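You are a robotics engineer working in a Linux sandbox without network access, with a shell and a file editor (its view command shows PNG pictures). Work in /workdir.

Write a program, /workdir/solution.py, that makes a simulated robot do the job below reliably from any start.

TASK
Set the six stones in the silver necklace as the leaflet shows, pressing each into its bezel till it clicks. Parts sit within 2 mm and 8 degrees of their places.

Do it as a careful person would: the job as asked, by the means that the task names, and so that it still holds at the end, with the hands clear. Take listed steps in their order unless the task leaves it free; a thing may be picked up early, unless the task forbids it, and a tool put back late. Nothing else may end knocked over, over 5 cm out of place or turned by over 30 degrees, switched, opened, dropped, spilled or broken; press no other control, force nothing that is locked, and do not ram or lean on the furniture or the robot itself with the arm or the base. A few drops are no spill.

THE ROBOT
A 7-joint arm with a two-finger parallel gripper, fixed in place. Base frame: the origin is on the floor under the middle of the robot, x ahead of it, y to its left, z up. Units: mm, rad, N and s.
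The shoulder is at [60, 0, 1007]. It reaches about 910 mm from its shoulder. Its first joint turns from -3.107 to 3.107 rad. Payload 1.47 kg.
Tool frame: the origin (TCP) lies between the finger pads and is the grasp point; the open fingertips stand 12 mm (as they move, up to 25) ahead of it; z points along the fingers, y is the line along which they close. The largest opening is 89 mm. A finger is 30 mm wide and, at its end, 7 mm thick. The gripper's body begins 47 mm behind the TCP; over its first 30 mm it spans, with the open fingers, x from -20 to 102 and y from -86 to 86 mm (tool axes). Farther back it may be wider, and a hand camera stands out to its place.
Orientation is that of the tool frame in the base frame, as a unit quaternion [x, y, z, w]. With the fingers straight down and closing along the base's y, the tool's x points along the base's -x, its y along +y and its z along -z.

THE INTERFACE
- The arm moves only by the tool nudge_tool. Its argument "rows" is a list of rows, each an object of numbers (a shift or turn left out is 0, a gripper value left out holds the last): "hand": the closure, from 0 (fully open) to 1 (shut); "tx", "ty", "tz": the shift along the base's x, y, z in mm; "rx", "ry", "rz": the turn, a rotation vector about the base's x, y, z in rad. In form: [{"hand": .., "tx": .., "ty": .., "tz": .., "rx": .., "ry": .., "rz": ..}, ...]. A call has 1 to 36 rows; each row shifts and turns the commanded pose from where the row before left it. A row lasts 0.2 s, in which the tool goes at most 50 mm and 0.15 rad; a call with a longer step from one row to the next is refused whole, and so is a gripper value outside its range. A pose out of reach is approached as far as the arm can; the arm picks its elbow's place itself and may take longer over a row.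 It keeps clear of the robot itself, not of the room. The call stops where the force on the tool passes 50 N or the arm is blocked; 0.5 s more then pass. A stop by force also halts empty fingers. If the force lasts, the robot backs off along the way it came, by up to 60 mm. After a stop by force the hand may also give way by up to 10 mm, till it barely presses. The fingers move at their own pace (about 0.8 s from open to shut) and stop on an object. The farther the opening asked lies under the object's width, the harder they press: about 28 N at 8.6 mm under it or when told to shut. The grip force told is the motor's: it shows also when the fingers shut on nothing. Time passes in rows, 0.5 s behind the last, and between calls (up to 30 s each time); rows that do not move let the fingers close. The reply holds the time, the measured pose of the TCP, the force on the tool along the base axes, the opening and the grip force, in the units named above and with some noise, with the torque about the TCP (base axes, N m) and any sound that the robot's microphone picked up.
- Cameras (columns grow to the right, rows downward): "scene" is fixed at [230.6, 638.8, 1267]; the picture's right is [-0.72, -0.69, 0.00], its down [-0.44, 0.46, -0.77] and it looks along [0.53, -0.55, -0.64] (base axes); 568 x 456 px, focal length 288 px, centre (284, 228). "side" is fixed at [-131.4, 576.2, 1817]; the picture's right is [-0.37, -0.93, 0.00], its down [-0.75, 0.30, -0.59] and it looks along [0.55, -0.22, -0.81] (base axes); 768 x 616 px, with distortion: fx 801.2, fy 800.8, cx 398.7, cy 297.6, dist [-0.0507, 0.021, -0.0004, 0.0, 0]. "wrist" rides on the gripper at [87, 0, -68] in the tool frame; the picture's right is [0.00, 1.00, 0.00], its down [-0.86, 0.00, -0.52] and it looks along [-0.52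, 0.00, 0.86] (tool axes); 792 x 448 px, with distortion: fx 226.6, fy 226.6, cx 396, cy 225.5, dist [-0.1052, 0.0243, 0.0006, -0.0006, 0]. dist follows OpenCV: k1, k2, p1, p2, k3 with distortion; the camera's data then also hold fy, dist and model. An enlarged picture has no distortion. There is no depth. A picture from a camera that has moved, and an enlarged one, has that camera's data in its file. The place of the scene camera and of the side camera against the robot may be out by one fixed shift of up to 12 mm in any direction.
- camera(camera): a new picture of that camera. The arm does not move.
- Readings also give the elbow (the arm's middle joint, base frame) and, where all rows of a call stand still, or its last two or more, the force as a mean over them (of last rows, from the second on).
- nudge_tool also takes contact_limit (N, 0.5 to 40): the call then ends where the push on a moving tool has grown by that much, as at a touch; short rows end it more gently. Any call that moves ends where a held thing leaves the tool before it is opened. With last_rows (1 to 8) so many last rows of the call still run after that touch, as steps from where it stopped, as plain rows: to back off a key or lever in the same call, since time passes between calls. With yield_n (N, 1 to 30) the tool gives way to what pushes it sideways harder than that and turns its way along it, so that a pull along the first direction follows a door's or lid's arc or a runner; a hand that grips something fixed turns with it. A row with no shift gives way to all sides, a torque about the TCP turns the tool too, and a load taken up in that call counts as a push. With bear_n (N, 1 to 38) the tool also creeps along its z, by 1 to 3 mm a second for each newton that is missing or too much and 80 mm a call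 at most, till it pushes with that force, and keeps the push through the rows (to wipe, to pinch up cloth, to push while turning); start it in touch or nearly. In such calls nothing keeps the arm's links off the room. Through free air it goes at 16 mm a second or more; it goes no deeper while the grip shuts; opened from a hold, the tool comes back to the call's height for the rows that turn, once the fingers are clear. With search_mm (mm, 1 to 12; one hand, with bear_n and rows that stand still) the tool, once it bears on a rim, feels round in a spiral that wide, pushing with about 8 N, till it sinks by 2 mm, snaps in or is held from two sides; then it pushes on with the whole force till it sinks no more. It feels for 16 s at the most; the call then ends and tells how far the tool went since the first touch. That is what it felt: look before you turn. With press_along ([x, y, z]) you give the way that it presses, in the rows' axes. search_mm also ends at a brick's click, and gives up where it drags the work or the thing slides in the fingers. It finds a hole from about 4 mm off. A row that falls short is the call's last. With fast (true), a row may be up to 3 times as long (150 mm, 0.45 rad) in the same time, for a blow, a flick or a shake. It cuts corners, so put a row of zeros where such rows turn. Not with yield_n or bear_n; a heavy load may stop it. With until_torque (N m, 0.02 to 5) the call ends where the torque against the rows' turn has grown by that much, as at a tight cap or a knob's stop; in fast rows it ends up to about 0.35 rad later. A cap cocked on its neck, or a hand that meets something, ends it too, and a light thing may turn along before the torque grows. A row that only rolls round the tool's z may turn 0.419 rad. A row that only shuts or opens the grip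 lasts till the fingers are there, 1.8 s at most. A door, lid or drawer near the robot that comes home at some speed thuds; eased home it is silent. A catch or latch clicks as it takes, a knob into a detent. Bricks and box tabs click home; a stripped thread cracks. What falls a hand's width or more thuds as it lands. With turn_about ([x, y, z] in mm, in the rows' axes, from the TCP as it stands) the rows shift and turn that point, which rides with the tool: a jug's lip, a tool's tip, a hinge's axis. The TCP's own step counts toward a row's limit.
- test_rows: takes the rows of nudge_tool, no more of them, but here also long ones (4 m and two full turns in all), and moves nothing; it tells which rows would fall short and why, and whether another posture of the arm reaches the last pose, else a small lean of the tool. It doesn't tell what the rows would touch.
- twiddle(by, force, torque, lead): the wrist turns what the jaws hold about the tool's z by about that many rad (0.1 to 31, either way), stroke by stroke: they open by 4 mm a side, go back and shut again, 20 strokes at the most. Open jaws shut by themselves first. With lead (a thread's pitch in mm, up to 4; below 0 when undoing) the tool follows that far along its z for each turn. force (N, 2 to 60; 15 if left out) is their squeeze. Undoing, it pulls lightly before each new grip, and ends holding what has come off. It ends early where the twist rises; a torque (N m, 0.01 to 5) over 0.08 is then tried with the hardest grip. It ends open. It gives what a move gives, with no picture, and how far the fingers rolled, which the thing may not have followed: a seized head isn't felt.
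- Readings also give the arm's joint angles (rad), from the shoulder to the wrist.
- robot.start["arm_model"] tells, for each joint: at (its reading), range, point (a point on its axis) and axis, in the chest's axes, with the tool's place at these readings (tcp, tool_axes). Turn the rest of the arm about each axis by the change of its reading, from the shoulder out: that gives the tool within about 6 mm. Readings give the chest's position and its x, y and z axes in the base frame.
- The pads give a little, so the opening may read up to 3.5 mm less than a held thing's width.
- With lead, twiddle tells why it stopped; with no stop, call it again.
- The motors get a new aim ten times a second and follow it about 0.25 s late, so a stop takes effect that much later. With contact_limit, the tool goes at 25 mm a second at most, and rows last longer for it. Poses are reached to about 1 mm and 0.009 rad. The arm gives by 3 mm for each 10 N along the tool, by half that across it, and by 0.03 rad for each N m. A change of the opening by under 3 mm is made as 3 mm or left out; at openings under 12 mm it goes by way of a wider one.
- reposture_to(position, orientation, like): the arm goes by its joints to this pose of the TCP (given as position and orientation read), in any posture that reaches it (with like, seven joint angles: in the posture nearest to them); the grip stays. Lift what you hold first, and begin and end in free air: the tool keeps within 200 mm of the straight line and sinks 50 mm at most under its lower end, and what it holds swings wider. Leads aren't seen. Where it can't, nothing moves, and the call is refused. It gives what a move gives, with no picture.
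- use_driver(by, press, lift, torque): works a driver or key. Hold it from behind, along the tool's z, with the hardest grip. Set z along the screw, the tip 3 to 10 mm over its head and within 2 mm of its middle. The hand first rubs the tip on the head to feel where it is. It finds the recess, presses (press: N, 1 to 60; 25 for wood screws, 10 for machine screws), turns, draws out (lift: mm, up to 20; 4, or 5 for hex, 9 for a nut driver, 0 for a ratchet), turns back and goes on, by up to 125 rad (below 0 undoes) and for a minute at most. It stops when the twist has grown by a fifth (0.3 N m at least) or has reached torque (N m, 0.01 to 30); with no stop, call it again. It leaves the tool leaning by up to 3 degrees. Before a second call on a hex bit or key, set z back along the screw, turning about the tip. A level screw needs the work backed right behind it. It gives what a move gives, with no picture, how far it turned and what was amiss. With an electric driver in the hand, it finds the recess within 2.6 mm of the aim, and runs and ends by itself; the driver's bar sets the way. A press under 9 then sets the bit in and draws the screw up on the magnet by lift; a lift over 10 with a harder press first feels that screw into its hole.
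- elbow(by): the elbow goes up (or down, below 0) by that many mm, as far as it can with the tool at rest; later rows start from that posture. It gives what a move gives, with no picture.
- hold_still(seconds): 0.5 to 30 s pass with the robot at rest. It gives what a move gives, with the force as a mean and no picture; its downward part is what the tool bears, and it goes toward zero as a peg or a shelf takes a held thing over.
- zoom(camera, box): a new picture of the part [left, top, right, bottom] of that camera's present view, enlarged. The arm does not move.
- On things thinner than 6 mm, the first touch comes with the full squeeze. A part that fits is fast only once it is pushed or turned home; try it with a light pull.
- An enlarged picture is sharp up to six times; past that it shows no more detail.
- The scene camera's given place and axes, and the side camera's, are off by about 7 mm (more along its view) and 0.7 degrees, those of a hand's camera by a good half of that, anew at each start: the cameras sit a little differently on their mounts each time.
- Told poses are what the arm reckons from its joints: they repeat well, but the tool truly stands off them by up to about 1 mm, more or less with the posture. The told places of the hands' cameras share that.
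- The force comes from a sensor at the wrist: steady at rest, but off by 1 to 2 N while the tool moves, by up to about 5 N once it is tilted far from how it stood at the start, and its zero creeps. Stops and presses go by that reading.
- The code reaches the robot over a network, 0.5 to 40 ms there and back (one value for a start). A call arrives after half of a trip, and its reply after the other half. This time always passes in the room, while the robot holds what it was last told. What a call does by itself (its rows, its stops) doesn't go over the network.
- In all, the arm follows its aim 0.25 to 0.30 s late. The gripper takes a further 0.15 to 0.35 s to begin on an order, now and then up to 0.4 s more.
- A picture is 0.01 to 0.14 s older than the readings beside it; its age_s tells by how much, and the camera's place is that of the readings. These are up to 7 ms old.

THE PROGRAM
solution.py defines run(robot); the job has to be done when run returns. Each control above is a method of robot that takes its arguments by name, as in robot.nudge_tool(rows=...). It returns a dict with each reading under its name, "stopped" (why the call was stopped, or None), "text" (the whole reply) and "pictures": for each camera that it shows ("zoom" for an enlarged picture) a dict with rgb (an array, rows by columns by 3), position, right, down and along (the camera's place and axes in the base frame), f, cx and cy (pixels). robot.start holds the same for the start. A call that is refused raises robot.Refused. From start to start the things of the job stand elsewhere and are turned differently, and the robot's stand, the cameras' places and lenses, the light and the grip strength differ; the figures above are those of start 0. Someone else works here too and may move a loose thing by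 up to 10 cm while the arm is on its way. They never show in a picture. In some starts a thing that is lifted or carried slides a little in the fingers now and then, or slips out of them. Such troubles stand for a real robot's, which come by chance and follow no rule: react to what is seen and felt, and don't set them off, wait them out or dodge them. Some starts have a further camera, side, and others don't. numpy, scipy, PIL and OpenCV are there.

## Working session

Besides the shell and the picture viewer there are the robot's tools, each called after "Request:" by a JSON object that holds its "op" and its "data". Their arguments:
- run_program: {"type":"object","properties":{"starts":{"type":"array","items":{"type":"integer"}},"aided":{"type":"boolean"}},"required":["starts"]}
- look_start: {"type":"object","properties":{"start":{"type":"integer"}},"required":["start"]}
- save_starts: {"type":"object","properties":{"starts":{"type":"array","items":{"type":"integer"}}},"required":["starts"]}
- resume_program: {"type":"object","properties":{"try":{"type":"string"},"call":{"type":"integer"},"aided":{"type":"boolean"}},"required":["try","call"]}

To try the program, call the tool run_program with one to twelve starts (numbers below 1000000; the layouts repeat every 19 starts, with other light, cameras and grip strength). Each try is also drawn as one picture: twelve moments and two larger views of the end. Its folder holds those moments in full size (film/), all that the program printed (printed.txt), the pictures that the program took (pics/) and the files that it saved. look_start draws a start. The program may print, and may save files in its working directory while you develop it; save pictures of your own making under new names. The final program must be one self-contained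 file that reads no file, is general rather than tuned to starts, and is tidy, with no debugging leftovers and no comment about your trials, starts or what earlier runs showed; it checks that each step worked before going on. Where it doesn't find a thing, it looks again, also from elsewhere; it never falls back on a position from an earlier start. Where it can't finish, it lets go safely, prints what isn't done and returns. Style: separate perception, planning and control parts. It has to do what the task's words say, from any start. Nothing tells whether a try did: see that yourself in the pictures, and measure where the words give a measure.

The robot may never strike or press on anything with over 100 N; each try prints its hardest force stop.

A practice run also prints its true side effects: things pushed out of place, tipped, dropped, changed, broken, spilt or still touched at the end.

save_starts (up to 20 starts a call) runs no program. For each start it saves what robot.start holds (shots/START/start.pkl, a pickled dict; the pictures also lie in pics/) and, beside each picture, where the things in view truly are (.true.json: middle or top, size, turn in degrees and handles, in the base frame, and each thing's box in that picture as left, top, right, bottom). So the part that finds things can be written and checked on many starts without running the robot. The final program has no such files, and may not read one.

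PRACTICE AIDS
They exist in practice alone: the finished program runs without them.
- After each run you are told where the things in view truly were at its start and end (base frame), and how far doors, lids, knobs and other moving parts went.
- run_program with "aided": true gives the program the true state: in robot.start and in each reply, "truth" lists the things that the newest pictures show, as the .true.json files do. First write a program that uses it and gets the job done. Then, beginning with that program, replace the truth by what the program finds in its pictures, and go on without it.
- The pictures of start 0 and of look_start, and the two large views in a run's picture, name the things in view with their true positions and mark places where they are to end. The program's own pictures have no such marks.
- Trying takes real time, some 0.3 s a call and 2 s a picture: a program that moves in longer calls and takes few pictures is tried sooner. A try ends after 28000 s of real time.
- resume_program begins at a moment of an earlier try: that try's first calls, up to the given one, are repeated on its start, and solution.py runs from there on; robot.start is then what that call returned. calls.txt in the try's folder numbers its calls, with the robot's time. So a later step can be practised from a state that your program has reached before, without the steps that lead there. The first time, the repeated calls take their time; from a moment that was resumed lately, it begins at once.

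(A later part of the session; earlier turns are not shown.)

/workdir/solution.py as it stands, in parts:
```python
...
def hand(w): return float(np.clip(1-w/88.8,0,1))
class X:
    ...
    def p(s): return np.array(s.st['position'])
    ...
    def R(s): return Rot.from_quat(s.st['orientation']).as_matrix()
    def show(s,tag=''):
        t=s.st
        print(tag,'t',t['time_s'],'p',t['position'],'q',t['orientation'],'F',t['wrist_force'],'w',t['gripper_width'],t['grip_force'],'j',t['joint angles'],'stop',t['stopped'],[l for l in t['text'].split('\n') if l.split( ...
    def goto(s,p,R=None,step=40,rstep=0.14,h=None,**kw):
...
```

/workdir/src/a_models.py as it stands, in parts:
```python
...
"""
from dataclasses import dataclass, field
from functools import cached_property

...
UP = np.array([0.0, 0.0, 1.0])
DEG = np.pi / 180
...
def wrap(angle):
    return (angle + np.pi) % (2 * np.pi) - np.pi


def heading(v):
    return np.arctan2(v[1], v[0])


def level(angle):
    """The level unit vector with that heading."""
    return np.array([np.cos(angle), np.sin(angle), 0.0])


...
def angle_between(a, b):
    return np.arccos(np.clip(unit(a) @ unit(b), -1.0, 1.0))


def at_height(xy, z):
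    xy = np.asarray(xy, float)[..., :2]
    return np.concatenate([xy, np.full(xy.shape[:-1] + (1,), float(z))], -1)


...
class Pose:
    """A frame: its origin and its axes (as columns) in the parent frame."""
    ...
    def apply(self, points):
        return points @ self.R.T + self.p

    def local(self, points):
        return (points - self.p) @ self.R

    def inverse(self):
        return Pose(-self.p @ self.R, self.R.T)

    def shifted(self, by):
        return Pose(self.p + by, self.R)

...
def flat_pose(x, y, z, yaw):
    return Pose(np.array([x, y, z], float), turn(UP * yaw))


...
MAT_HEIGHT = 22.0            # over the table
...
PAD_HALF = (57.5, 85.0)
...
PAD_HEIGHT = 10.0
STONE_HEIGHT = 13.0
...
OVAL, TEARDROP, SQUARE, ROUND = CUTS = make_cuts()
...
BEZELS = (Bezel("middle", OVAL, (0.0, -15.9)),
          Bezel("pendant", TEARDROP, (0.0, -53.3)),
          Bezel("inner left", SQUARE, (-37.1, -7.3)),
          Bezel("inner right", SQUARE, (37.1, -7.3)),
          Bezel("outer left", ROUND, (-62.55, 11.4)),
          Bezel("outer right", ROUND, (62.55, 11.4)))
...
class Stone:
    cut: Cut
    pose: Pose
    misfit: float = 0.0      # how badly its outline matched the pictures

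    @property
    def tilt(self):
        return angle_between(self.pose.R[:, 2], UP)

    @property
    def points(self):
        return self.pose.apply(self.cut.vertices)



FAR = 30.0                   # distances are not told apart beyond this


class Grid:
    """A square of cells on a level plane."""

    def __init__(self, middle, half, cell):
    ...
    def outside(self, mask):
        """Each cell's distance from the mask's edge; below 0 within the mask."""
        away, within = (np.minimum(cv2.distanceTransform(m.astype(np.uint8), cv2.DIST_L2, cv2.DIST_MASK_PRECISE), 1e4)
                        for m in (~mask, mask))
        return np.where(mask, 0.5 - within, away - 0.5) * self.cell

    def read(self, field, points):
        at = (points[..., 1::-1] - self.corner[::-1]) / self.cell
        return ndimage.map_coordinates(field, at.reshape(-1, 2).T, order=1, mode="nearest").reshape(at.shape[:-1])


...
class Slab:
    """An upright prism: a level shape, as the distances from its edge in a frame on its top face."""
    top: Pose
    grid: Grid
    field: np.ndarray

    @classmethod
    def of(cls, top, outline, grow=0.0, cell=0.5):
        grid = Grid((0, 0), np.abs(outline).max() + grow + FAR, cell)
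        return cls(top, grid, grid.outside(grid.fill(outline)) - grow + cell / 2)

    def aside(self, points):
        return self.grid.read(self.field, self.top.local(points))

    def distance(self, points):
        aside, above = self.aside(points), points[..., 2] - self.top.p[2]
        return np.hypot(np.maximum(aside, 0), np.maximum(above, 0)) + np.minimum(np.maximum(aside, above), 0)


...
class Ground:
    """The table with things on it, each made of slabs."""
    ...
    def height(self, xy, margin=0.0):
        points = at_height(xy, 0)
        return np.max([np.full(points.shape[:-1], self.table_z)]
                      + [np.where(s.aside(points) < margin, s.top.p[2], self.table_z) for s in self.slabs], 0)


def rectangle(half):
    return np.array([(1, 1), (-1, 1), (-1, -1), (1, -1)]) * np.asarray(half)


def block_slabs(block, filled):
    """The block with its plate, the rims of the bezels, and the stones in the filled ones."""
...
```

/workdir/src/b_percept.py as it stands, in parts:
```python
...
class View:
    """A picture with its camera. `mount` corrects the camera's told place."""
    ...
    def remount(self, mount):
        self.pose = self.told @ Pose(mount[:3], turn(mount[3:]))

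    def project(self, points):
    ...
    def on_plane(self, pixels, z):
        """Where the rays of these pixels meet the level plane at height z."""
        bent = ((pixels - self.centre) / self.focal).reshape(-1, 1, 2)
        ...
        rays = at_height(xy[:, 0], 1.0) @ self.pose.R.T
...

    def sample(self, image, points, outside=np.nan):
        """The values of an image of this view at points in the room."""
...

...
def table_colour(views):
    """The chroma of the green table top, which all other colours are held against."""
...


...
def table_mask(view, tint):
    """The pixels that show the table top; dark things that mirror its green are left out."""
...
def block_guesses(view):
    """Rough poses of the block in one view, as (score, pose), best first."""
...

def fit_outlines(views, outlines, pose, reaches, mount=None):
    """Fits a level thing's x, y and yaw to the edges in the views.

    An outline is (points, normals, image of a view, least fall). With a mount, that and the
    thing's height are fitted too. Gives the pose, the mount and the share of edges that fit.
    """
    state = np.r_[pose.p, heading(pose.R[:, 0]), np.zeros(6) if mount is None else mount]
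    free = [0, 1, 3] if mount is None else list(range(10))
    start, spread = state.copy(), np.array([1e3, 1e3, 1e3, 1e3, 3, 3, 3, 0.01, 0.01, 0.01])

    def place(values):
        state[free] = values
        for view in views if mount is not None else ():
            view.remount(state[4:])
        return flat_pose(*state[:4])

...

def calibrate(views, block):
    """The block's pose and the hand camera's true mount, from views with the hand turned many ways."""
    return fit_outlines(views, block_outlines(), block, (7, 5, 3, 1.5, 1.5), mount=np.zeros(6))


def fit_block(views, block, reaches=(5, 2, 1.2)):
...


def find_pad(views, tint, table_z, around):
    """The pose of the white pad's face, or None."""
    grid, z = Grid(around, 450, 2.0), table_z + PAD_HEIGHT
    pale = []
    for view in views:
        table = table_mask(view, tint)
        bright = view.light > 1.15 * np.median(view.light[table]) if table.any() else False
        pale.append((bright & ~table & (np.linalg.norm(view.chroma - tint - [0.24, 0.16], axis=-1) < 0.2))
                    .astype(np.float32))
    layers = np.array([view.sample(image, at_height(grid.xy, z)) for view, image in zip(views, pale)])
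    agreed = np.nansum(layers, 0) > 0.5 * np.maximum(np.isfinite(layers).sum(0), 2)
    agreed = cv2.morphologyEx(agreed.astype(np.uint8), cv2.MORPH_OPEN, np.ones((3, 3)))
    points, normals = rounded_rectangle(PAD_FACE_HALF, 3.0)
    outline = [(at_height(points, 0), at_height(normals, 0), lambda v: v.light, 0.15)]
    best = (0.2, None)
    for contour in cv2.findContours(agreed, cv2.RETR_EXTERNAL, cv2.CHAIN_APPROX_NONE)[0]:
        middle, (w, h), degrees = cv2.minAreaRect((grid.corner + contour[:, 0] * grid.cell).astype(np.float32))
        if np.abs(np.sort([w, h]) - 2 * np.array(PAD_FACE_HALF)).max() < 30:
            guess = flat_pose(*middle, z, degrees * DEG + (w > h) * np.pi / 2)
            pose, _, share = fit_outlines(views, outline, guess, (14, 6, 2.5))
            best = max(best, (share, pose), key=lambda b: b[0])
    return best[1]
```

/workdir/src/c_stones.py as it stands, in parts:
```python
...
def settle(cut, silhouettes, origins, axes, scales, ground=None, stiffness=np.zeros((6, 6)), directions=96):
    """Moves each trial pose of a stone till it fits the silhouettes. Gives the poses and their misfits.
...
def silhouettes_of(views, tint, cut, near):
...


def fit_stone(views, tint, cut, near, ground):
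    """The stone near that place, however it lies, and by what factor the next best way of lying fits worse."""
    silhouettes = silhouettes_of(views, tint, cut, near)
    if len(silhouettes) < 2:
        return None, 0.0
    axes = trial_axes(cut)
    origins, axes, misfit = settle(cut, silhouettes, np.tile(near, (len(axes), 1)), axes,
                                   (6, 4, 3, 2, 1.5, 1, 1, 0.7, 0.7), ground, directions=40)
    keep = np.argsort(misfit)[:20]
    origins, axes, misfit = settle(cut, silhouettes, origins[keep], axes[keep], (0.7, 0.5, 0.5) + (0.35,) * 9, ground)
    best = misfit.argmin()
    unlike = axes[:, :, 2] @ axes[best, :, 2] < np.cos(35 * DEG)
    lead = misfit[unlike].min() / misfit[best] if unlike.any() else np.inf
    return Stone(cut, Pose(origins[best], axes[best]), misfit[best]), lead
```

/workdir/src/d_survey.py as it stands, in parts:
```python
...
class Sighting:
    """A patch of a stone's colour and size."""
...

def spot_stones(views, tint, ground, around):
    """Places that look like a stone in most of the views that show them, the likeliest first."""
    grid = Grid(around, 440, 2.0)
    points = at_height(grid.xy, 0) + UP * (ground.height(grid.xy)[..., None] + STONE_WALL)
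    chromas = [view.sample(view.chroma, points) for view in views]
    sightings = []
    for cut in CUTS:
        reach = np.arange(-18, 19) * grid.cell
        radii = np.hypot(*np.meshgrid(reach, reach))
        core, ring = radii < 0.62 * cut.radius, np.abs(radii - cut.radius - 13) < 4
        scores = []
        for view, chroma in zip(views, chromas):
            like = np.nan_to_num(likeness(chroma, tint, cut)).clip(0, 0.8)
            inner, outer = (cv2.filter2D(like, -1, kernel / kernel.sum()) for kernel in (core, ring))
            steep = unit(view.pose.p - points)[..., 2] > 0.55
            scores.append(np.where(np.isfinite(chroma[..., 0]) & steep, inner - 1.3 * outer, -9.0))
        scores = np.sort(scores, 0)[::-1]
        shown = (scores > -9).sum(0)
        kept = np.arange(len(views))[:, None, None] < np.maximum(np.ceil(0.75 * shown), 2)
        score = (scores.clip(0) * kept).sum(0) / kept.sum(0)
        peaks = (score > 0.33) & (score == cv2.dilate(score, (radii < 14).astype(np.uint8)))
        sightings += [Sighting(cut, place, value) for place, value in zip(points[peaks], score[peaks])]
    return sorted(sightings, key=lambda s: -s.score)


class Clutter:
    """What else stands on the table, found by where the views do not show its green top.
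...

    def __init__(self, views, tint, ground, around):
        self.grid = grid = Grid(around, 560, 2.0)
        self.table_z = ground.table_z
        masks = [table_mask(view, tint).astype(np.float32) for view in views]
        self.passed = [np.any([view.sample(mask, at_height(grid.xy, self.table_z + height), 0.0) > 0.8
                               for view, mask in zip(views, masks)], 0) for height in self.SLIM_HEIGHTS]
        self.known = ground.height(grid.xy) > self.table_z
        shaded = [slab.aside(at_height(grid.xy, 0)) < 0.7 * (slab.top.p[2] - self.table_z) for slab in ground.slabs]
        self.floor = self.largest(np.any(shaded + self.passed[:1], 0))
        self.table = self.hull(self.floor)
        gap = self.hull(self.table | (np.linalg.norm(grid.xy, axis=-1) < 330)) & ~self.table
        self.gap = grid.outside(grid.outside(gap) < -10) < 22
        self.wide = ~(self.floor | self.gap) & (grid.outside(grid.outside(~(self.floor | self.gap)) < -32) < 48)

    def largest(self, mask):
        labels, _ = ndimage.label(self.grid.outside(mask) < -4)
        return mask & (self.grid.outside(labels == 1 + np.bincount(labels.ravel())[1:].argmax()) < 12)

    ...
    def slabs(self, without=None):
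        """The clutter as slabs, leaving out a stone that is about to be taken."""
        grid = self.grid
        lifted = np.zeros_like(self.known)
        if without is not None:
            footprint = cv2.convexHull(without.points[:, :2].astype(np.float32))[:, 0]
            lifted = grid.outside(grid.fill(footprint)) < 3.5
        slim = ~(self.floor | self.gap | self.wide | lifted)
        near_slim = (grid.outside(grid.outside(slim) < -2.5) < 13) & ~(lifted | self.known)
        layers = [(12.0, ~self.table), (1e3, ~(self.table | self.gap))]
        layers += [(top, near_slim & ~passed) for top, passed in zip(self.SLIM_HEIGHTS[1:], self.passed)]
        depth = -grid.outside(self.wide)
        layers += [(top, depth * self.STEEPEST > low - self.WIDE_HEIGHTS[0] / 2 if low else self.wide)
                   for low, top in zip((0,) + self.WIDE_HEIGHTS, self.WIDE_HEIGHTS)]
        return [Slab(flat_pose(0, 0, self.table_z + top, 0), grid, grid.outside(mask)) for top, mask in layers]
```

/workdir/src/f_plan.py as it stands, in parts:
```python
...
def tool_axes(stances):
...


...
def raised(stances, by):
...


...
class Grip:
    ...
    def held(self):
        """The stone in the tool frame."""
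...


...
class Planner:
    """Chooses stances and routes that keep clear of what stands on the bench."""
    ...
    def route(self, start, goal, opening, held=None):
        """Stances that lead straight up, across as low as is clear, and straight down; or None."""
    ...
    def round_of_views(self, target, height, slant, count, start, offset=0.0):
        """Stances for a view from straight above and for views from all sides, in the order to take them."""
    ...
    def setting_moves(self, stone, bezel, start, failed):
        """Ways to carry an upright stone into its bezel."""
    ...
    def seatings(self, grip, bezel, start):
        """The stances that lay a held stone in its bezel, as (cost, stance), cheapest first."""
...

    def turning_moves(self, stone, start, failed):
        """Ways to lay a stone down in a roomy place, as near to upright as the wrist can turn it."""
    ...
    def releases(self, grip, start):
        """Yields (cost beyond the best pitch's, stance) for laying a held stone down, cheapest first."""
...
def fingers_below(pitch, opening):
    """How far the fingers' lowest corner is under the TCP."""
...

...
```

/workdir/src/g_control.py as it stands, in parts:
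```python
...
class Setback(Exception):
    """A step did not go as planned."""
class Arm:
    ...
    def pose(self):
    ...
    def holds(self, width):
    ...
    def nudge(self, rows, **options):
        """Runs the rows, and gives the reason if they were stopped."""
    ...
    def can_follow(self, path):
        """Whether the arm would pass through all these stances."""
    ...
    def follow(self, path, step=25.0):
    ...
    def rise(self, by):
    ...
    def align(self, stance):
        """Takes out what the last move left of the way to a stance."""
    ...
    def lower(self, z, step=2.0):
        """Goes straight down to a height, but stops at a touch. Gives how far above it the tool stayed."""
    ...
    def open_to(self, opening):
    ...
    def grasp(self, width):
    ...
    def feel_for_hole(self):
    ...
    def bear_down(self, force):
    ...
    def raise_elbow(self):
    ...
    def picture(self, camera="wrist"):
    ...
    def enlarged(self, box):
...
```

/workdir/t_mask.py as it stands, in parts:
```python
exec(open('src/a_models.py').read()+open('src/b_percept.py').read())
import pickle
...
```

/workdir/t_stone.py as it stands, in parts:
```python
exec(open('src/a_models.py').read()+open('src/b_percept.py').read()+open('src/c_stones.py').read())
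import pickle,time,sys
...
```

```bash
cd /workdir && rm -rf .git && python3 - <<'E'
import re
def sub(path,a,b,n=1):
    s=open(path).read(); assert s.count(a)>=1,(path,a); open(path,'w').write(s.replace(a,b) if n==0 else s.replace(a,b,n))
A='src/a_models.py'; B='src/b_percept.py'; C='src/c_stones.py'; D='src/d_survey.py'
sub(A,'from dataclasses import dataclass, field\n','import itertools\nfrom dataclasses import dataclass\n')
sub(A,'''        return self.pose.apply(self.cut.vertices)



''','''        return self.pose.apply(self.cut.vertices)

    def lies_in(self, bezel, block):
        seat = bezel.seat(block).inverse() @ self.pose
        turned = wrap(heading(seat.R[:, 0]) * self.cut.symmetry) / max(self.cut.symmetry, 1)
        return (self.cut is bezel.cut and np.linalg.norm(seat.p[:2]) < 2.0 and abs(seat.p[2]) < 2.5
                and self.tilt < 12 * DEG and abs(turned) < 10 * DEG)


''')
sub(A,'''        points = at_height(xy, 0)
        return np.max(''','''        """The top of what stands at these places, or within a margin of them."""
        points = at_height(xy, 0)
        return np.max(''')
open(A,'a').write('\n\n')
sub(B,'''def fit_outlines(views, outlines, pose, reaches, mount=None):''','''def fit_outlines(views, outlines, pose, reaches, mount=None, height_known=True):''')
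sub(B,'''    An outline is (points, normals, image of a view, least fall). With a mount, that and the
    thing's height are fitted too. Gives the pose, the mount and the share of edges that fit.''','''    An outline is (points, normals, image of a view, least fall). A mount, if given, is fitted too.
    Gives the pose, the mount and the share of edges that fit.''')
sub(B,'''    free = [0, 1, 3] if mount is None else list(range(10))''','''    free = [0, 1, 3] + ([] if height_known else [2]) + ([] if mount is None else list(range(4, 10)))''')
sub(B,'''def calibrate(views, block):''','''def calibrate(views, block, height_known):''')
sub(B,'''(7, 5, 3, 1.5, 1.5), mount=np.zeros(6))''','''(7, 5, 3, 1.5, 1.5), np.zeros(6), height_known)''')
sub(B,'''def find_pad(''','''def track_block(views, block):
    """The block's pose after it may have been moved, or None where the views do not show it."""
    best = fit_block(views, block)
    if best[1] < 0.3:
        for view in views:
            for _, guess in block_guesses(view)[:1]:
                place = view.on_plane(view.project(guess.p[None]), block.p[2])[0]
                best = max(best, fit_block(views, Pose(place, guess.R), (9, 5, 2, 1.2)), key=lambda b: b[1])
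    return best[0] if best[1] > 0.2 else None


def find_pad(''')
sub(C,'''    return Stone(cut, Pose(origins[best], axes[best]), misfit[best]), lead
''','''    stone = Stone(cut, Pose(origins[best], axes[best]), misfit[best])
    under = ground.height(stone.points[:len(cut.outline)], -1.0)
    if stone.tilt < 15 * DEG and np.ptp(under) < 0.5:
        flat = flat_pose(*stone.pose.p[:2], under[0] + STONE_HEIGHT / 2, heading(stone.pose.R[:, 0]))
        origins, axes, _ = settle(cut, silhouettes, flat.p[None], flat.R[None], (0.5,) + (0.35,) * 5,
                                  stiffness=np.diag([0, 0, 1e6, 1e8, 1e8, 0]))
        stone.pose = Pose(origins[0], axes[0])
    return stone, lead
''')
sub(D,'''def spot_stones(views, tint, ground, around):''','''def spot_stones(views, tint, ground, around, radius):''')
sub(D,'Grid(around, 440, 2.0)','Grid(around, radius + 30, 2.0)')
sub(D,'''        peaks = (score > 0.33) & (score == cv2.dilate(score, (radii < 14).astype(np.uint8)))
''','''        peaks = (score > 0.33) & (score == cv2.dilate(score, (radii < 14).astype(np.uint8)))
        peaks &= np.linalg.norm(grid.xy - around[:2], axis=-1) < radius
''')
s=open(D).read()
i=s.index('    def __init__(self, views, tint, ground, around):'); j=s.index('        self.known =')
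s=s[:i]+'''    def __init__(self, grid, passed, ground):
        self.grid, self.passed, self.table_z = grid, passed, ground.table_z
'''+s[j:]
s=s.replace("np.any(shaded + self.passed[:1], 0)","np.any(shaded + [passed[0]], 0)")
s=s.replace('''    def largest(self, mask):''','''    @classmethod
    def rays(cls, grid, views, tint, table_z):
        """For each height, the cells through which some view sees the table."""
        masks = [table_mask(view, tint).astype(np.float32) for view in views]
        return np.array([np.any([view.sample(mask, at_height(grid.xy, table_z + height), 0.0) > 0.8
                                 for view, mask in zip(views, masks)], 0) for height in cls.SLIM_HEIGHTS])

    def largest(self, mask):''')
s=s.replace('''        depth = -grid.outside(self.wide)
        layers += [(top, depth * self.STEEPEST > low - self.WIDE_HEIGHTS[0] / 2 if low else self.wide)
''','''        depth = -grid.outside(self.wide & ~lifted)
        layers += [(top, depth * self.STEEPEST > max(low - self.WIDE_HEIGHTS[0] / 2, 0))
''')
open(D,'w').write(s.rstrip('\n')+'\n\n\n')
E
cat > src/e_bench.py <<'E'
class Bench:
    """What is known of the table and the things on it."""

    def __init__(self, block, views):
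        self.block, self.pad, self.filled, self.sightings = block, None, [], []
        self.tint = table_colour(views)
        self.grid, self.clutter = Grid(block.p, 560, 2.0), None

    @property
    def table_z(self):
        return self.block.p[2] - MAT_HEIGHT

    @property
    def middle(self):
        """The middle of the part of the table where the work is done."""
        return at_height(self.block.p if self.pad is None else (self.block.p + self.pad.p) / 2, self.table_z)

    @property
    def ground(self):
        pad = [] if self.pad is None else [Slab.of(Pose(at_height(self.pad.p, self.table_z + PAD_HEIGHT), self.pad.R),
                                                   rectangle(PAD_HALF))]
        return Ground(self.table_z, pad + block_slabs(self.block, self.filled))

    def update(self, views, around, radius):
        """Takes in new views. Within the radius they replace what was known."""
        block = track_block(views, self.block)
        if block is not None and np.abs(self.block.apply(np.eye(3) * 80) - block.apply(np.eye(3) * 80)).max() > 1.5:
            self.block = block
        self.pad = find_pad(views, self.tint, self.table_z, self.middle) or self.pad
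        ground = self.ground
        passed = Clutter.rays(self.grid, views, self.tint, self.table_z)
        if self.clutter is not None:
            passed |= self.clutter.passed & (np.linalg.norm(self.grid.xy - around[:2], axis=-1) > radius)
        self.clutter = Clutter(self.grid, passed, ground)
        kept = [s for s in self.sightings if np.linalg.norm((s.place - around)[:2]) > radius]
        self.sightings = [s for s in kept + spot_stones(views, self.tint, ground, around, radius) if self.is_loose(s.place)]

    def is_loose(self, place):
        """Whether a loose stone can be there: on the open table, and not in a bezel that is done."""
        on_table, in_wide = (self.grid.read(self.grid.outside(mask), place) for mask in (self.clutter.table, self.clutter.wide))
        return (on_table < 0 and in_wide > -14
                and all(np.linalg.norm((b.seat(self.block).p - place)[:2]) > b.cut.radius + 2 for b in self.filled))

    def forget(self, place):
        self.sightings = [s for s in self.sightings if np.linalg.norm((s.place - place)[:2]) > 11]

    def obstacles(self, without=None):
        """The slabs of things that must not be touched, and of low ones, like other stones."""
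        slabs, ground = self.clutter.slabs(without), self.ground
        tall, small = ([s for s in slabs if (s.top.p[2] > self.table_z + 25) == high] for high in (True, False))
        for sighting in self.sightings:
            if without is None or np.linalg.norm((sighting.place - without.pose.p)[:2]) > 11:
                top = flat_pose(*sighting.place[:2], ground.height(sighting.place) + STONE_HEIGHT + 2, 0.0)
                small.append(Slab.of(top, ROUND.outline / ROUND.radius * sighting.cut.radius, cell=1.0))
        return tall, small


E
cat > src/h_job.py <<'E'
# ======================================================================
# The job
# ======================================================================

class Job:
    TRIES = 14               # for each stone
    HOVER = 9.0              # the height from which a stone is lowered into its bezel

    def __init__(self, robot):
        self.arm = Arm(robot)
        self.start_views = {name: View(picture) for name, picture in robot.start["pictures"].items()}
        self.lens = View(robot.start["pictures"]["wrist"])
        self.lens_on_tool = self.arm.pose.inverse() @ self.lens.told
        self.mount, self.bench, self.planner = np.zeros(6), None, None
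        self.failed_grips, self.duds = [], []

    # ---- Looking ----

    def wide_view(self):
        return View(self.arm.picture(), self.mount)

    def close_view(self, target, half):
        """An enlarged view of what lies within `half` of the target."""
        self.lens.pose = self.arm.pose @ self.lens_on_tool
        reach = max(half * self.lens.focal[0] / self.lens.pose.local(target)[2], 37.0)
        size = np.array(self.lens.rgb.shape[1::-1])
        middle = np.clip(self.lens.project(target), 30, size - 30)
        box = np.r_[np.maximum(middle - reach, 0), np.minimum(middle + reach, size)]
        return View(self.arm.enlarged([int(edge) for edge in box]), self.mount)

    def replan(self, without=None):
        self.planner = Planner(self.arm.reach, self.bench, without)

    def travel(self, goal, held=None):
        path = self.planner.route(self.arm.stance, goal, self.arm.opening, held)
        if path is None or not self.arm.can_follow(path):
            raise Setback("no clear way")
        self.arm.follow(path)

    def visit(self, stances):
        """Goes to each stance that it can get to, and yields there."""
        self.arm.open_to(FULL_OPENING)
        for stance in stances:
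            try:
                self.travel(stance)
            except Setback:
                continue
            yield stance

    def find_block(self):
        """A rough pose of the block: from the first pictures, else from a sweep, and checked from above."""
        def places():
            guesses = sorted((g for view in self.start_views.values() for g in block_guesses(view)), key=lambda g: -g[0])
            for _, guess in guesses[:3]:
                yield guess.p + UP * 175 - 60 * level(self.arm.reach.outward(guess.p))
            for bearing in np.array([20, 50, 80, -10, -40]) * DEG:
                yield at_height(self.arm.reach.shoulder + 420 * level(bearing), start[2])

        start = self.arm.stance
        for place in places():
            here, outward = self.arm.stance, self.arm.reach.outward(place)
            spin = np.clip(self.arm.reach.spin(here), -2.0, 2.0)
            self.arm.follow([np.r_[here[:2], place[2], here[3] - self.arm.reach.spin(here) + spin, 0.0],
                             np.r_[place, outward + spin, 0.2]])
            for _, guess in block_guesses(self.wide_view())[:1]:
                return guess
        raise Setback("the necklace's block was not found")

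    def get_bearings(self):
        """Finds the block, the table's height and how the camera truly sits on the hand."""
        self.arm.open_to(FULL_OPENING)
        self.arm.raise_elbow()
        block = self.find_block()
        outward = self.arm.reach.outward(block.p)
        place = block.p + UP * 165 - 30 * level(outward)
        way = np.sign(self.arm.reach.spin(self.arm.stance)) or 1.0
        wide, close = [], []
        for spin, pitch in ((125, 0), (45, 22), (-45, 0), (-125, 22)):
            self.arm.follow([np.r_[place, outward + way * spin * DEG, pitch * DEG]])
            wide.append(self.wide_view())
            close.append(self.close_view(block.p, 115))
        block, self.mount, share = calibrate(close, block, height_known=False)
        if share < 0.4:
            raise Setback("the block's outline was not clear")
        for view in wide:
            view.remount(self.mount)
        self.bench = Bench(block, wide)
        self.bench.update(wide, block.p, 440)
        self.replan()

        self.arm.open_to(0.0)
        heights = []
        for side in (-way, way):
            spot = block.apply(np.array([45.0 * side, -50.0, 0.0]))
            stance = self.planner.poke(spot, np.r_[spot, outward + side * 1.4, 0.0])
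            if stance is not None:
                self.travel(raised(stance[1], 20.0))
                close.append(self.wide_view())
                heights.append(self.arm.lower(stance[1][2] - 6.0, 1.5) - 6.0)
                self.arm.rise(20.0)
        heights = [height for height in heights if abs(height) < 4.5]
        if not heights:
            raise Setback("the block's top was not felt where it was seen")
        self.bench.block, self.mount, share = calibrate(close, block.shifted(UP * np.mean(heights)), height_known=True)
        if share < 0.35:
            raise Setback("the block's outline was not clear")
        self.replan()

    def survey(self, target, offset=0.0):
        """Looks the table over round a place."""
        self.arm.raise_elbow()
        stances = self.planner.round_of_views(target, 255.0, 30 * DEG, 4, self.arm.stance, offset)
        views = [self.wide_view() for _ in self.visit(stances)]
        if len(views) < 2:
            raise Setback("no place to look from")
        self.bench.update(views, target, 330 if len(views) > 3 else 120)
        self.replan()

    def inspect(self, sighting, offset):
        """Looks at a sighting from above and from three sides. Gives the stone, or None."""
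        cut, place, bench = sighting.cut, sighting.place, self.bench
        wide, close = [], []
        for _ in self.visit(self.planner.round_of_views(place, 195.0, 41 * DEG, 3, self.arm.stance, offset)):
            wide.append(self.wide_view())
            if silhouettes_of(wide[-1:], bench.tint, cut, place):
                close.append(self.close_view(place, 28))
        if len(wide) < 2:
            raise Setback("no place to look from")
        bench.update(wide, place, 200 if len(wide) > 3 else 60)
        self.replan()
        stone, lead = fit_stone(close, bench.tint, cut, place, bench.ground)
        if stone is None or stone.misfit > 0.4 or lead < 1.15 or np.linalg.norm((stone.pose.p - place)[:2]) > 10:
            self.duds.append(place)
            return None
        return stone

    def find_stone(self, cut, near, attempt):
        """A loose stone of that cut, the one nearest to a place first; or None after a new survey."""
        def cost(sighting):
            misses = sum(np.linalg.norm((place - sighting.place)[:2]) < 8 for place in self.duds)
            return 0.2 * misses - min(sighting.score, 0.7) + 0.0003 * np.linalg.norm((sighting.place - near)[:2])

        sighting = min((s for s in self.bench.sightings if s.cut is cut), key=cost, default=None)
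        if sighting is not None and cost(sighting) < -0.2:
            return self.inspect(sighting, attempt * 10 * DEG)
        targets = (near, self.bench.middle, self.bench.block.p, (self.bench.pad or self.bench.block).p)
        self.survey(at_height(targets[attempt % len(targets)], self.bench.table_z), attempt * 10 * DEG)
        return None

    # ---- Handling ----

    def choose(self, moves):
        """The first of the moves that the arm can make from here, or None."""
        for move in moves:
            grip = move.grip
            to_stone = self.planner.route(self.arm.stance, grip.stance, grip.opening)
            to_release = self.planner.route(grip.stance, move.release, grip.width, grip.held)
            if to_stone is not None and to_release is not None and self.arm.can_follow(np.vstack([to_stone, to_release])):
                return move
        return None

    def take(self, grip):
        stone = grip.stone
        self.arm.open_to(grip.opening)
        above = raised(grip.stance, stone.points[:, 2].max() - grip.stance[2] + fingers_below(grip.stance[4], grip.width) + 7)
        self.travel(above)
        self.arm.align(above)
        if not stone_is_there(self.close_view(stone.pose.p, 28), self.bench.tint, stone):
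            raise Setback("the stone is no longer where it was")
        self.failed_grips.append(grip.stance)
        if self.arm.lower(grip.stance[2]) > 1.8:
            raise Setback("the fingers met something on the way down")
        if self.arm.reading["stopped"]:
            self.arm.rise(0.8)
        self.arm.grasp(grip.width)
        if not self.arm.holds(grip.width):
            raise Setback("the fingers did not close on the stone")
        self.arm.rise(4.0)
        self.check_hold(grip)
        self.failed_grips.pop()
        self.bench.forget(stone.pose.p)

    def check_hold(self, grip):
        if not self.arm.holds(grip.width):
            raise Setback("the stone left the fingers")

    def let_go(self, grip, gap):
        """Opens the fingers, lets the stone come to rest between them, and draws them up."""
        self.arm.open_to(grip.width + gap)
        self.arm.nudge([{}] * 3)
        self.bench.sightings.append(Sighting(grip.stone.cut, self.arm.pose.apply(grip.held.pose.p), 1.0))
        self.arm.rise(24.0)
        self.replan()

    def lay_down(self, grip, release):
        self.travel(raised(release, 12.0), grip.held)
        self.check_hold(grip)
        self.arm.lower(release[2] - 2.5)
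        self.arm.rise(0.6)
        self.let_go(grip, 7.0)

    def lay_aside(self, grip):
        """Lays a held stone down at the best place that the arm can get to."""
        for _, release in itertools.islice(self.planner.releases(grip, self.arm.stance), 8):
            path = self.planner.route(self.arm.stance, release, grip.width, grip.held)
            if path is not None and self.arm.can_follow(path):
                return self.lay_down(grip, release)
        raise Setback("no place to lay the stone down")

    def hover_over(self, grip, bezel):
        """Brings the held stone over its bezel, wherever the block now is. Gives the stance that seats it."""
        seat = None
        for _ in range(5):
            seats = self.planner.seatings(grip, bezel, self.arm.stance)
            if not seats:
                break
            if seat is not None and np.abs(seats[0][1] - seat).max() < 2.0:
                return seats[0][1]
            seat = seats[0][1]
            self.travel(raised(seat, self.HOVER), grip.held)
            self.check_hold(grip)
            block = track_block([self.wide_view()], self.bench.block)
            if block is None:
                self.arm.rise(120.0)
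                block, seat = track_block([self.wide_view()], self.bench.block), None
            self.bench.block = block or self.bench.block
            self.replan(grip.stone)
        return None

    def insert(self, grip, bezel):
        """Lays the held stone in its bezel. Where it will not go in, it is laid aside instead."""
        seat = self.hover_over(grip, bezel)
        if seat is not None:
            self.arm.align(raised(seat, 6.0))
            short = self.arm.lower(seat[2] - 0.5, 1.0) - 0.5
            if short > 1.0:
                self.arm.feel_for_hole()
                short = self.arm.pose.p[2] - seat[2]
            self.check_hold(grip)
            if short < 2.0 and np.linalg.norm((self.arm.pose.p - seat[:3])[:2]) < 5.0:
                self.let_go(grip, Planner.RELEASE_GAP)
                return True
            self.arm.rise(self.HOVER + 3)
        self.lay_aside(grip)
        return False

    def press(self, bezel):
        """Presses the stone that lies in a bezel till it clicks. Tells whether it is home."""
        top = bezel.seat(self.bench.block).p + UP * STONE_HEIGHT / 2
        self.bench.forget(top)
        self.replan(Stone(bezel.cut, bezel.seat(self.bench.block)))
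        poke = self.planner.poke(top, self.arm.stance)
        if poke is None:
            raise Setback("the bezel is out of reach")
        stance, clicks = poke[1], self.arm.clicks

        def stands_proud():
            self.arm.align(raised(stance, 6.0))
            return self.arm.lower(stance[2] - 4.0, 1.0) - 4.0

        self.arm.open_to(0.0)
        if np.abs(self.arm.stance - raised(stance, 12.0)).max() > 10 or abs(self.arm.stance[3] - stance[3]) > 0.1:
            self.travel(raised(stance, 8.0))
        before = stands_proud()
        after = before
        if -2.4 < before < 2.6:
            for force in (20, 27, 34):
                self.arm.bear_down(force)
                if self.arm.clicks > clicks:
                    break
            self.arm.rise(16.0)
            after = stands_proud()
        self.arm.rise(16.0)
        home = -2.6 < after < (0.3 if self.arm.clicks > clicks else -0.8)
        if home:
            self.bench.filled.append(bezel)
        else:
            self.bench.sightings.append(Sighting(bezel.cut, top - UP * 5, 1.0))
        self.replan()
        return home

    def recover(self):
        """After a setback: lets go of what is held close over the ground, and draws the hand up."""
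        if self.arm.reading["grip_force"] > 8.0 and self.arm.opening > 9.0:
            self.arm.lower(self.bench.table_z + fingers_below(self.arm.stance[4], self.arm.opening))
        if self.arm.opening < 60:
            self.arm.open_to(min(self.arm.opening + 10, 45))
        self.arm.rise(25.0)

    def advance(self, stone, open_bezels, pressed_at):
        """Takes a stone one step on its way. Gives the place where it should be afterwards."""
        bench, start = self.bench, self.arm.stance
        for bezel in open_bezels:
            if stone.lies_in(bezel, bench.block) and bezel not in pressed_at:
                pressed_at.append(bezel)
                self.press(bezel)
                return stone.pose.p
        self.replan(stone)
        if stone.tilt < 6 * DEG:
            for bezel in open_bezels:
                move = self.choose(m for m in self.planner.setting_moves(stone, bezel, start, self.failed_grips) if m.cost < 1.5)
                if move is not None:
                    self.take(move.grip)
                    pressed_at.clear()
                    if self.insert(move.grip, bezel):
                        self.press(bezel)
                    return self.arm.pose.p
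        move = self.choose(self.planner.turning_moves(stone, start, self.failed_grips))
        if move is None:
            self.duds.append(stone.pose.p)
            raise Setback("no way to take the stone")
        self.take(move.grip)
        self.lay_down(move.grip, move.release)
        return self.arm.pose.p

    def set_stone(self, cut):
        """Fills one more bezel of that cut. Tells whether it did."""
        done, near, pressed_at = len(self.bench.filled), self.arm.reach.shoulder, []
        for attempt in range(self.TRIES):
            try:
                stone = self.find_stone(cut, near if attempt else self.bench.middle, attempt)
                if stone is not None:
                    near = stone.pose.p
                    near = self.advance(stone, [b for b in BEZELS if b.cut is cut and b not in self.bench.filled], pressed_at)
            except Setback as setback:
                print(f"{cut.name}: {setback}")
                self.recover()
                self.replan()
                near = self.arm.pose.p
            if len(self.bench.filled) > done:
                return True
        return False

    def run(self):
        """Does the job, and gives the bezels that stayed empty."""
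        for _ in range(3):
            try:
                self.get_bearings()
                self.survey(at_height((self.bench.pad or self.bench.block).p, self.bench.table_z))
                break
            except Setback as setback:
                print(f"Getting my bearings: {setback}")
                self.arm.rise(30.0)
        else:
            return list(BEZELS)
        for bezel in BEZELS:
            if not self.set_stone(bezel.cut):
                break
        self.arm.rise(100.0)
        self.arm.open_to(FULL_OPENING)
        return [bezel for bezel in BEZELS if bezel not in self.bench.filled]


def run(robot):
    empty = Job(robot).run()
    for bezel in empty:
        print(f"Not done: the {bezel.cut.name} stone is not set in the {bezel.name} bezel.")
    if not empty:
        print("All six stones are set.")
E
python3 - <<'E'
C='/workdir/src/c_stones.py'
s=open(C).read().rstrip('\n')+'''


def stone_is_there(view, tint, stone):
    """Whether a view shows the stone where it was measured."""
    silhouettes = silhouettes_of([view], tint, stone.cut, stone.pose.p)
    if not silhouettes:
        return False
    origins, _, _ = settle(stone.cut, silhouettes, stone.pose.p[None], stone.pose.R[None], (6, 3, 1.5, 0.7, 0.5),
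                           stiffness=np.diag([0, 0, 1e6, 1e8, 1e8, 1e8]))
    return np.linalg.norm(origins[0] - stone.pose.p) < 3.0


'''
open(C,'w').write(s)
E
cat > dev.py <<'E'


# ---------------- development wrapper (not part of the final program) ----------------
import pickle, time, traceback, functools
np.set_printoptions(precision=2, suppress=True, linewidth=200)
DEV = dict(n=0, truth={}, log=[], t0=time.time(), c0=time.process_time(), pics=0, arm=None)
def say(*a): print(f"[{DEV['n']:4d} {time.time()-DEV['t0']:4.0f}s]", *a)
class Tap:
    def __init__(s, r):
        s.r = r; s.Refused = r.Refused; s.start = r.start; s.keep('start', {}, r.start)
    def keep(s, name, kw, rep):
        DEV['log'].append((name, kw, {k: ({c: {a: b for a, b in p.items() if a != 'rgb'} for c, p in v.items()} if k == 'pictures' else v) for k, v in rep.items()}))
        if rep.get('truth') and rep.get('pictures'): DEV['truth'] = rep['truth']; DEV.setdefault('truths', []).append(rep['truth'])
        if rep.get('heard') or rep.get('stopped') and 'contact' not in rep['stopped'] and 'touch' not in rep['stopped']: say('    ~', name, 'heard', rep.get('heard'), 'stop', (rep.get('stopped') or '')[:130])
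    def __getattr__(s, name):
        def f(**kw):
            rep = getattr(s.r, name)(**kw); DEV['n'] += 1; DEV['pics'] += name in ('camera', 'zoom'); s.keep(name, kw, rep); return rep
        return f
def truth_near(name, p):
    for T in DEV.get('truths', [])[::-1][:4]:
        c = [t for t in T if t['name'].startswith(name)]
        if c:
            t = min(c, key=lambda t: np.linalg.norm(np.array(t['centre']) - p))
            if np.linalg.norm(np.array(t['centre']) - p) < 30: return f"| truth d={p - t['centre']} tilt {t['tilt']} yaw {t['yaw']}"
    return ''
def fs(s): return f"({s[0]:.1f},{s[1]:.1f},{s[2]:.1f} spin {DEV['arm'].reach.spin(s)/DEG:.0f} pitch {s[4]/DEG:.0f})"
def hook(owner, name, show):
    old = owner[name] if isinstance(owner, dict) else getattr(owner, name)
    @functools.wraps(old)
    def new(*a, **k):
        c = time.process_time(); r = old(*a, **k)
        try: m = show(r, *a, **k)
        except Exception as e: m = 'LOGERR ' + repr(e)
        if m is not None: say(name, m, f'<{time.process_time()-c:.1f}>')
        return r
    if isinstance(owner, dict): owner[name] = new
    else: setattr(owner, name, new)
G = globals()
hook(G, 'calibrate', lambda r, *a, **k: f"{r[0].p} yaw {heading(r[0].R[:,0])/DEG:.2f} mount {r[1][:3]} {r[1][3:]/DEG} share {r[2]:.2f}")
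hook(G, 'fit_block', lambda r, v, b, *a: f"n{len(v)} d={r[0].p-b.p} dyaw {wrap(heading(r[0].R[:,0])-heading(b.R[:,0]))/DEG:.2f} share {r[1]:.2f}" if len(v) == 1 or r[1] < 0.35 else None)
hook(G, 'fit_stone', lambda r, v, *a: f"n{len(v)} none" if r[0] is None else f"n{len(v)} {r[0].cut.name} {r[0].pose.p} tilt {r[0].tilt/DEG:.0f} yaw {heading(r[0].pose.R[:,0])/DEG:.1f} misfit {r[0].misfit:.2f} lead {r[1]:.1f} " + truth_near(r[0].cut.name, r[0].pose.p))
hook(G, 'stone_is_there', lambda r, *a: None if r else 'NO')
hook(Bench, 'update', lambda r, s, v, a, rad: f"n{len(v)} r{rad} pad {None if s.pad is None else s.pad.p[:2].round(0)} " + ' '.join(f"{x.cut.name[0]}({x.place[0]:.0f},{x.place[1]:.0f}){x.score:.2f}" for x in s.sightings))
def show_move(m, s, moves):
    if m is None: return 'NONE'
    t = angle_between(tool_axes(m.release) @ m.grip.held.pose.R[:, 2], UP) / DEG
    return f"cost {m.cost:.2f} grip {fs(m.grip.stance)} w {m.grip.width:.1f}/{m.grip.opening:.1f} held {m.grip.held.pose.p} -> {fs(m.release)} tilt {t:.0f}"
hook(Job, 'choose', show_move)
hook(Planner, 'turning_moves', lambda r, *a: f"{len(r)} costs {np.array([m.cost for m in r[:5]])}")
hook(Planner, 'setting_moves', lambda r, *a: f"{len(r)} costs {np.array([m.cost for m in r[:5]])}")
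hook(Planner, 'route', lambda r, s, a, b, *k: f"NONE {fs(a)} -> {fs(b)}" if r is None else None)
hook(Planner, 'round_of_views', lambda r, s, t, h, sl, n, *a: f"only {len(r)}" if len(r) < n + 1 else None)
hook(Arm, 'can_follow', lambda r, s, p: None if r else f"NO {fs(p[0])} -> {fs(p[-1])} j {s.reading['joint angles']} " + DEV['log'][-1][2]['text'][:260].replace('\n', ' '))
hook(Arm, 'lower', lambda r, s, z, *a: f"short {r:.2f} at {fs(s.stance)} {'STOP' if s.reading['stopped'] else ''} F {s.reading['wrist_force']}")
hook(Arm, 'align', lambda r, s, st: f"err {(s.stance-st)*[1,1,1,57,57]}" if np.abs((s.stance-st)[:2]).max() > 0.25 else None)
hook(Arm, 'grasp', lambda r, s, w: f"want {w:.1f} got {s.opening} force {s.reading['grip_force']} j {s.reading['joint angles']}")
hook(Arm, 'feel_for_hole', lambda r, s: f"at {fs(s.stance)} w {s.opening} " + str(s.reading['stopped'])[:150])
hook(Arm, 'bear_down', lambda r, s, f: f"{f} z {s.pose.p[2]:.1f} F {s.reading['wrist_force']}")
hook(Job, 'hover_over', lambda r, s, g, b: f"{b.name} {None if r is None else fs(r)} w {s.arm.opening}")
hook(Job, 'press', lambda r, s, b: f"{b.name} HOME={r} =========")
_Arm_init = Arm.__init__
def _init(s, r): _Arm_init(s, r); DEV['arm'] = s
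Arm.__init__ = _init
_run = run
def run(robot):
    try: _run(Tap(robot))
    except Exception: traceback.print_exc(file=__import__('sys').stdout)
    say('END pics', DEV['pics'], 'cpu', round(time.process_time() - DEV['c0']), 'sim', DEV['arm'].reading['time_s'])
    pickle.dump(DEV['log'], open('calls.pkl', 'wb'))
    print(' ' * 2500)
E
cat > mk.sh <<'E'
#!/bin/bash
cd /workdir; cat src/*.py dev.py $1 > solution.py; python3 -m pyflakes solution.py 2>/dev/null | head; python3 -c "import ast;ast.parse(open('solution.py').read())"; wc -l solution.py
E
chmod +x mk.sh; ./mk.sh; python3 -c "
import solution" 
```

```text
1766 solution.py
```

Request:
{"op": "run_program", "data": {"starts": [15,13], "aided": true}}

```text
start 15: the program ran to its end; ended at 650 s after 410 calls; force stops 0; side effects: none; picture: runs/014_start15/film.png
truly, at the start (base frame, mm): setting block middle [357.0, 487.0, 744.0], turned 152.0 degrees; blue oval stone middle [535.0, 286.0, 746.0], turned -53.0 degrees; red teardrop stone middle [455.0, 198.0, 746.0], turned -148.0 degrees; green square stone middle [446.0, 325.0, 746.0], turned 5.0 degrees; yellow round stone middle [463.0, 281.0, 746.0], turned -170.0 degrees; green square stone middle [478.0, 230.0, 746.0], turned -48.0 degrees; yellow round stone middle [426.0, 395.0, 736.0], turned 172.0 degrees; yellow duster middle [76.0, 517.0, 742.0], its own corners [[115.0, 621.0, 739.0], [143.0, 554.0, 737.0], [66.0, 409.0, 731.0], [-40.0, 496.0, 731.0]], 40% lying open; stone pad middle [474.0, 283.0, 735.0], turned -41.0 degrees; polish bottle middle [503.0, 162.0, 769.0], turned -45.0 degrees
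truly, at the end (base frame, mm): setting block middle [357.0, 487.0, 744.0], turned 152.0 degrees; blue oval stone middle [364.0, 502.0, 760.0], turned -26.0 degrees; red teardrop stone middle [509.0, 190.0, 736.0], turned -21.0 degrees; green square stone middle [448.0, 326.0, 746.0], turned 5.0 degrees; yellow round stone middle [464.0, 282.0, 746.0], turned -170.0 degrees; green square stone middle [483.0, 233.0, 746.0], turned -47.0 degrees; yellow round stone middle [426.0, 395.0, 736.0], turned 172.0 degrees; stone pad middle [475.0, 284.0, 735.0], turned -40.0 degrees; rouge stick middle [552.0, 211.0, 762.0], turned -45.0 degrees; polish bottle middle [503.0, 162.0, 769.0], turned -45.0 degrees; dusting brush middle [602.0, 261.0, 773.0], turned -45.0 degrees; necklace leaflet middle [708.0, 517.0, 863.0], turned -43.0 degrees; care kit tray middle [648.0, 114.0, 744.0], turned -45.0 degrees

start 13: the program ran to its end; ended at 955 s after 632 calls; force stops 0; side effects: none; picture: runs/014_start13/film.png
truly, at the start (base frame, mm): setting block middle [537.0, 403.0, 744.0], turned -75.0 degrees; blue oval stone middle [666.0, 220.0, 746.0], turned 52.0 degrees; red teardrop stone middle [540.0, 182.0, 736.0], turned 43.0 degrees; green square stone middle [653.0, 109.0, 736.0], turned -148.0 degrees; yellow round stone middle [622.0, 257.0, 746.0], turned -51.0 degrees; green square stone middle [707.0, 315.0, 736.0], turned -42.0 degrees; yellow round stone middle [593.0, 212.0, 746.0], turned 118.0 degrees; polish bottle middle [680.0, 56.0, 769.0], turned -45.0 degrees; rouge stick middle [729.0, 105.0, 762.0], turned -45.0 degrees; stone pad middle [651.0, 212.0, 735.0], turned -44.0 degrees
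truly, at the end (base frame, mm): setting block middle [537.0, 403.0, 744.0], turned -75.0 degrees; blue oval stone middle [521.0, 399.0, 760.0], turned 105.0 degrees; red teardrop stone middle [486.0, 390.0, 760.0], turned -77.0 degrees; green square stone middle [520.0, 437.0, 760.0], turned -76.0 degrees; yellow round stone middle [532.0, 466.0, 760.0], turned -75.0 degrees; green square stone middle [539.0, 366.0, 760.0], turned 104.0 degrees; yellow round stone middle [563.0, 346.0, 760.0], turned 120.0 degrees; stone pad middle [651.0, 212.0, 735.0], turned -44.0 degrees; necklace leaflet middle [765.0, 535.0, 863.0], turned -48.0 degrees; dusting brush middle [779.0, 155.0, 773.0], turned -45.0 degrees; rouge stick middle [729.0, 105.0, 762.0], turned -45.0 degrees; pink flannel middle [411.0, 591.0, 749.0], its own corners [[420.0, 573.0, 731.0], [497.0, 550.0, 731.0], [484.0, 597.0, 749.0], [314.0, 579.0, 731.0]], 23% lying open; polish bottle middle [680.0, 56.0, 769.0], turned -45.0 degrees; yellow duster middle [253.0, 411.0, 742.0], its own corners [[292.0, 515.0, 739.0], [320.0, 448.0, 737.0], [243.0, 303.0, 731.0], [136.0, 390.0, 731.0]], 40% lying open
```

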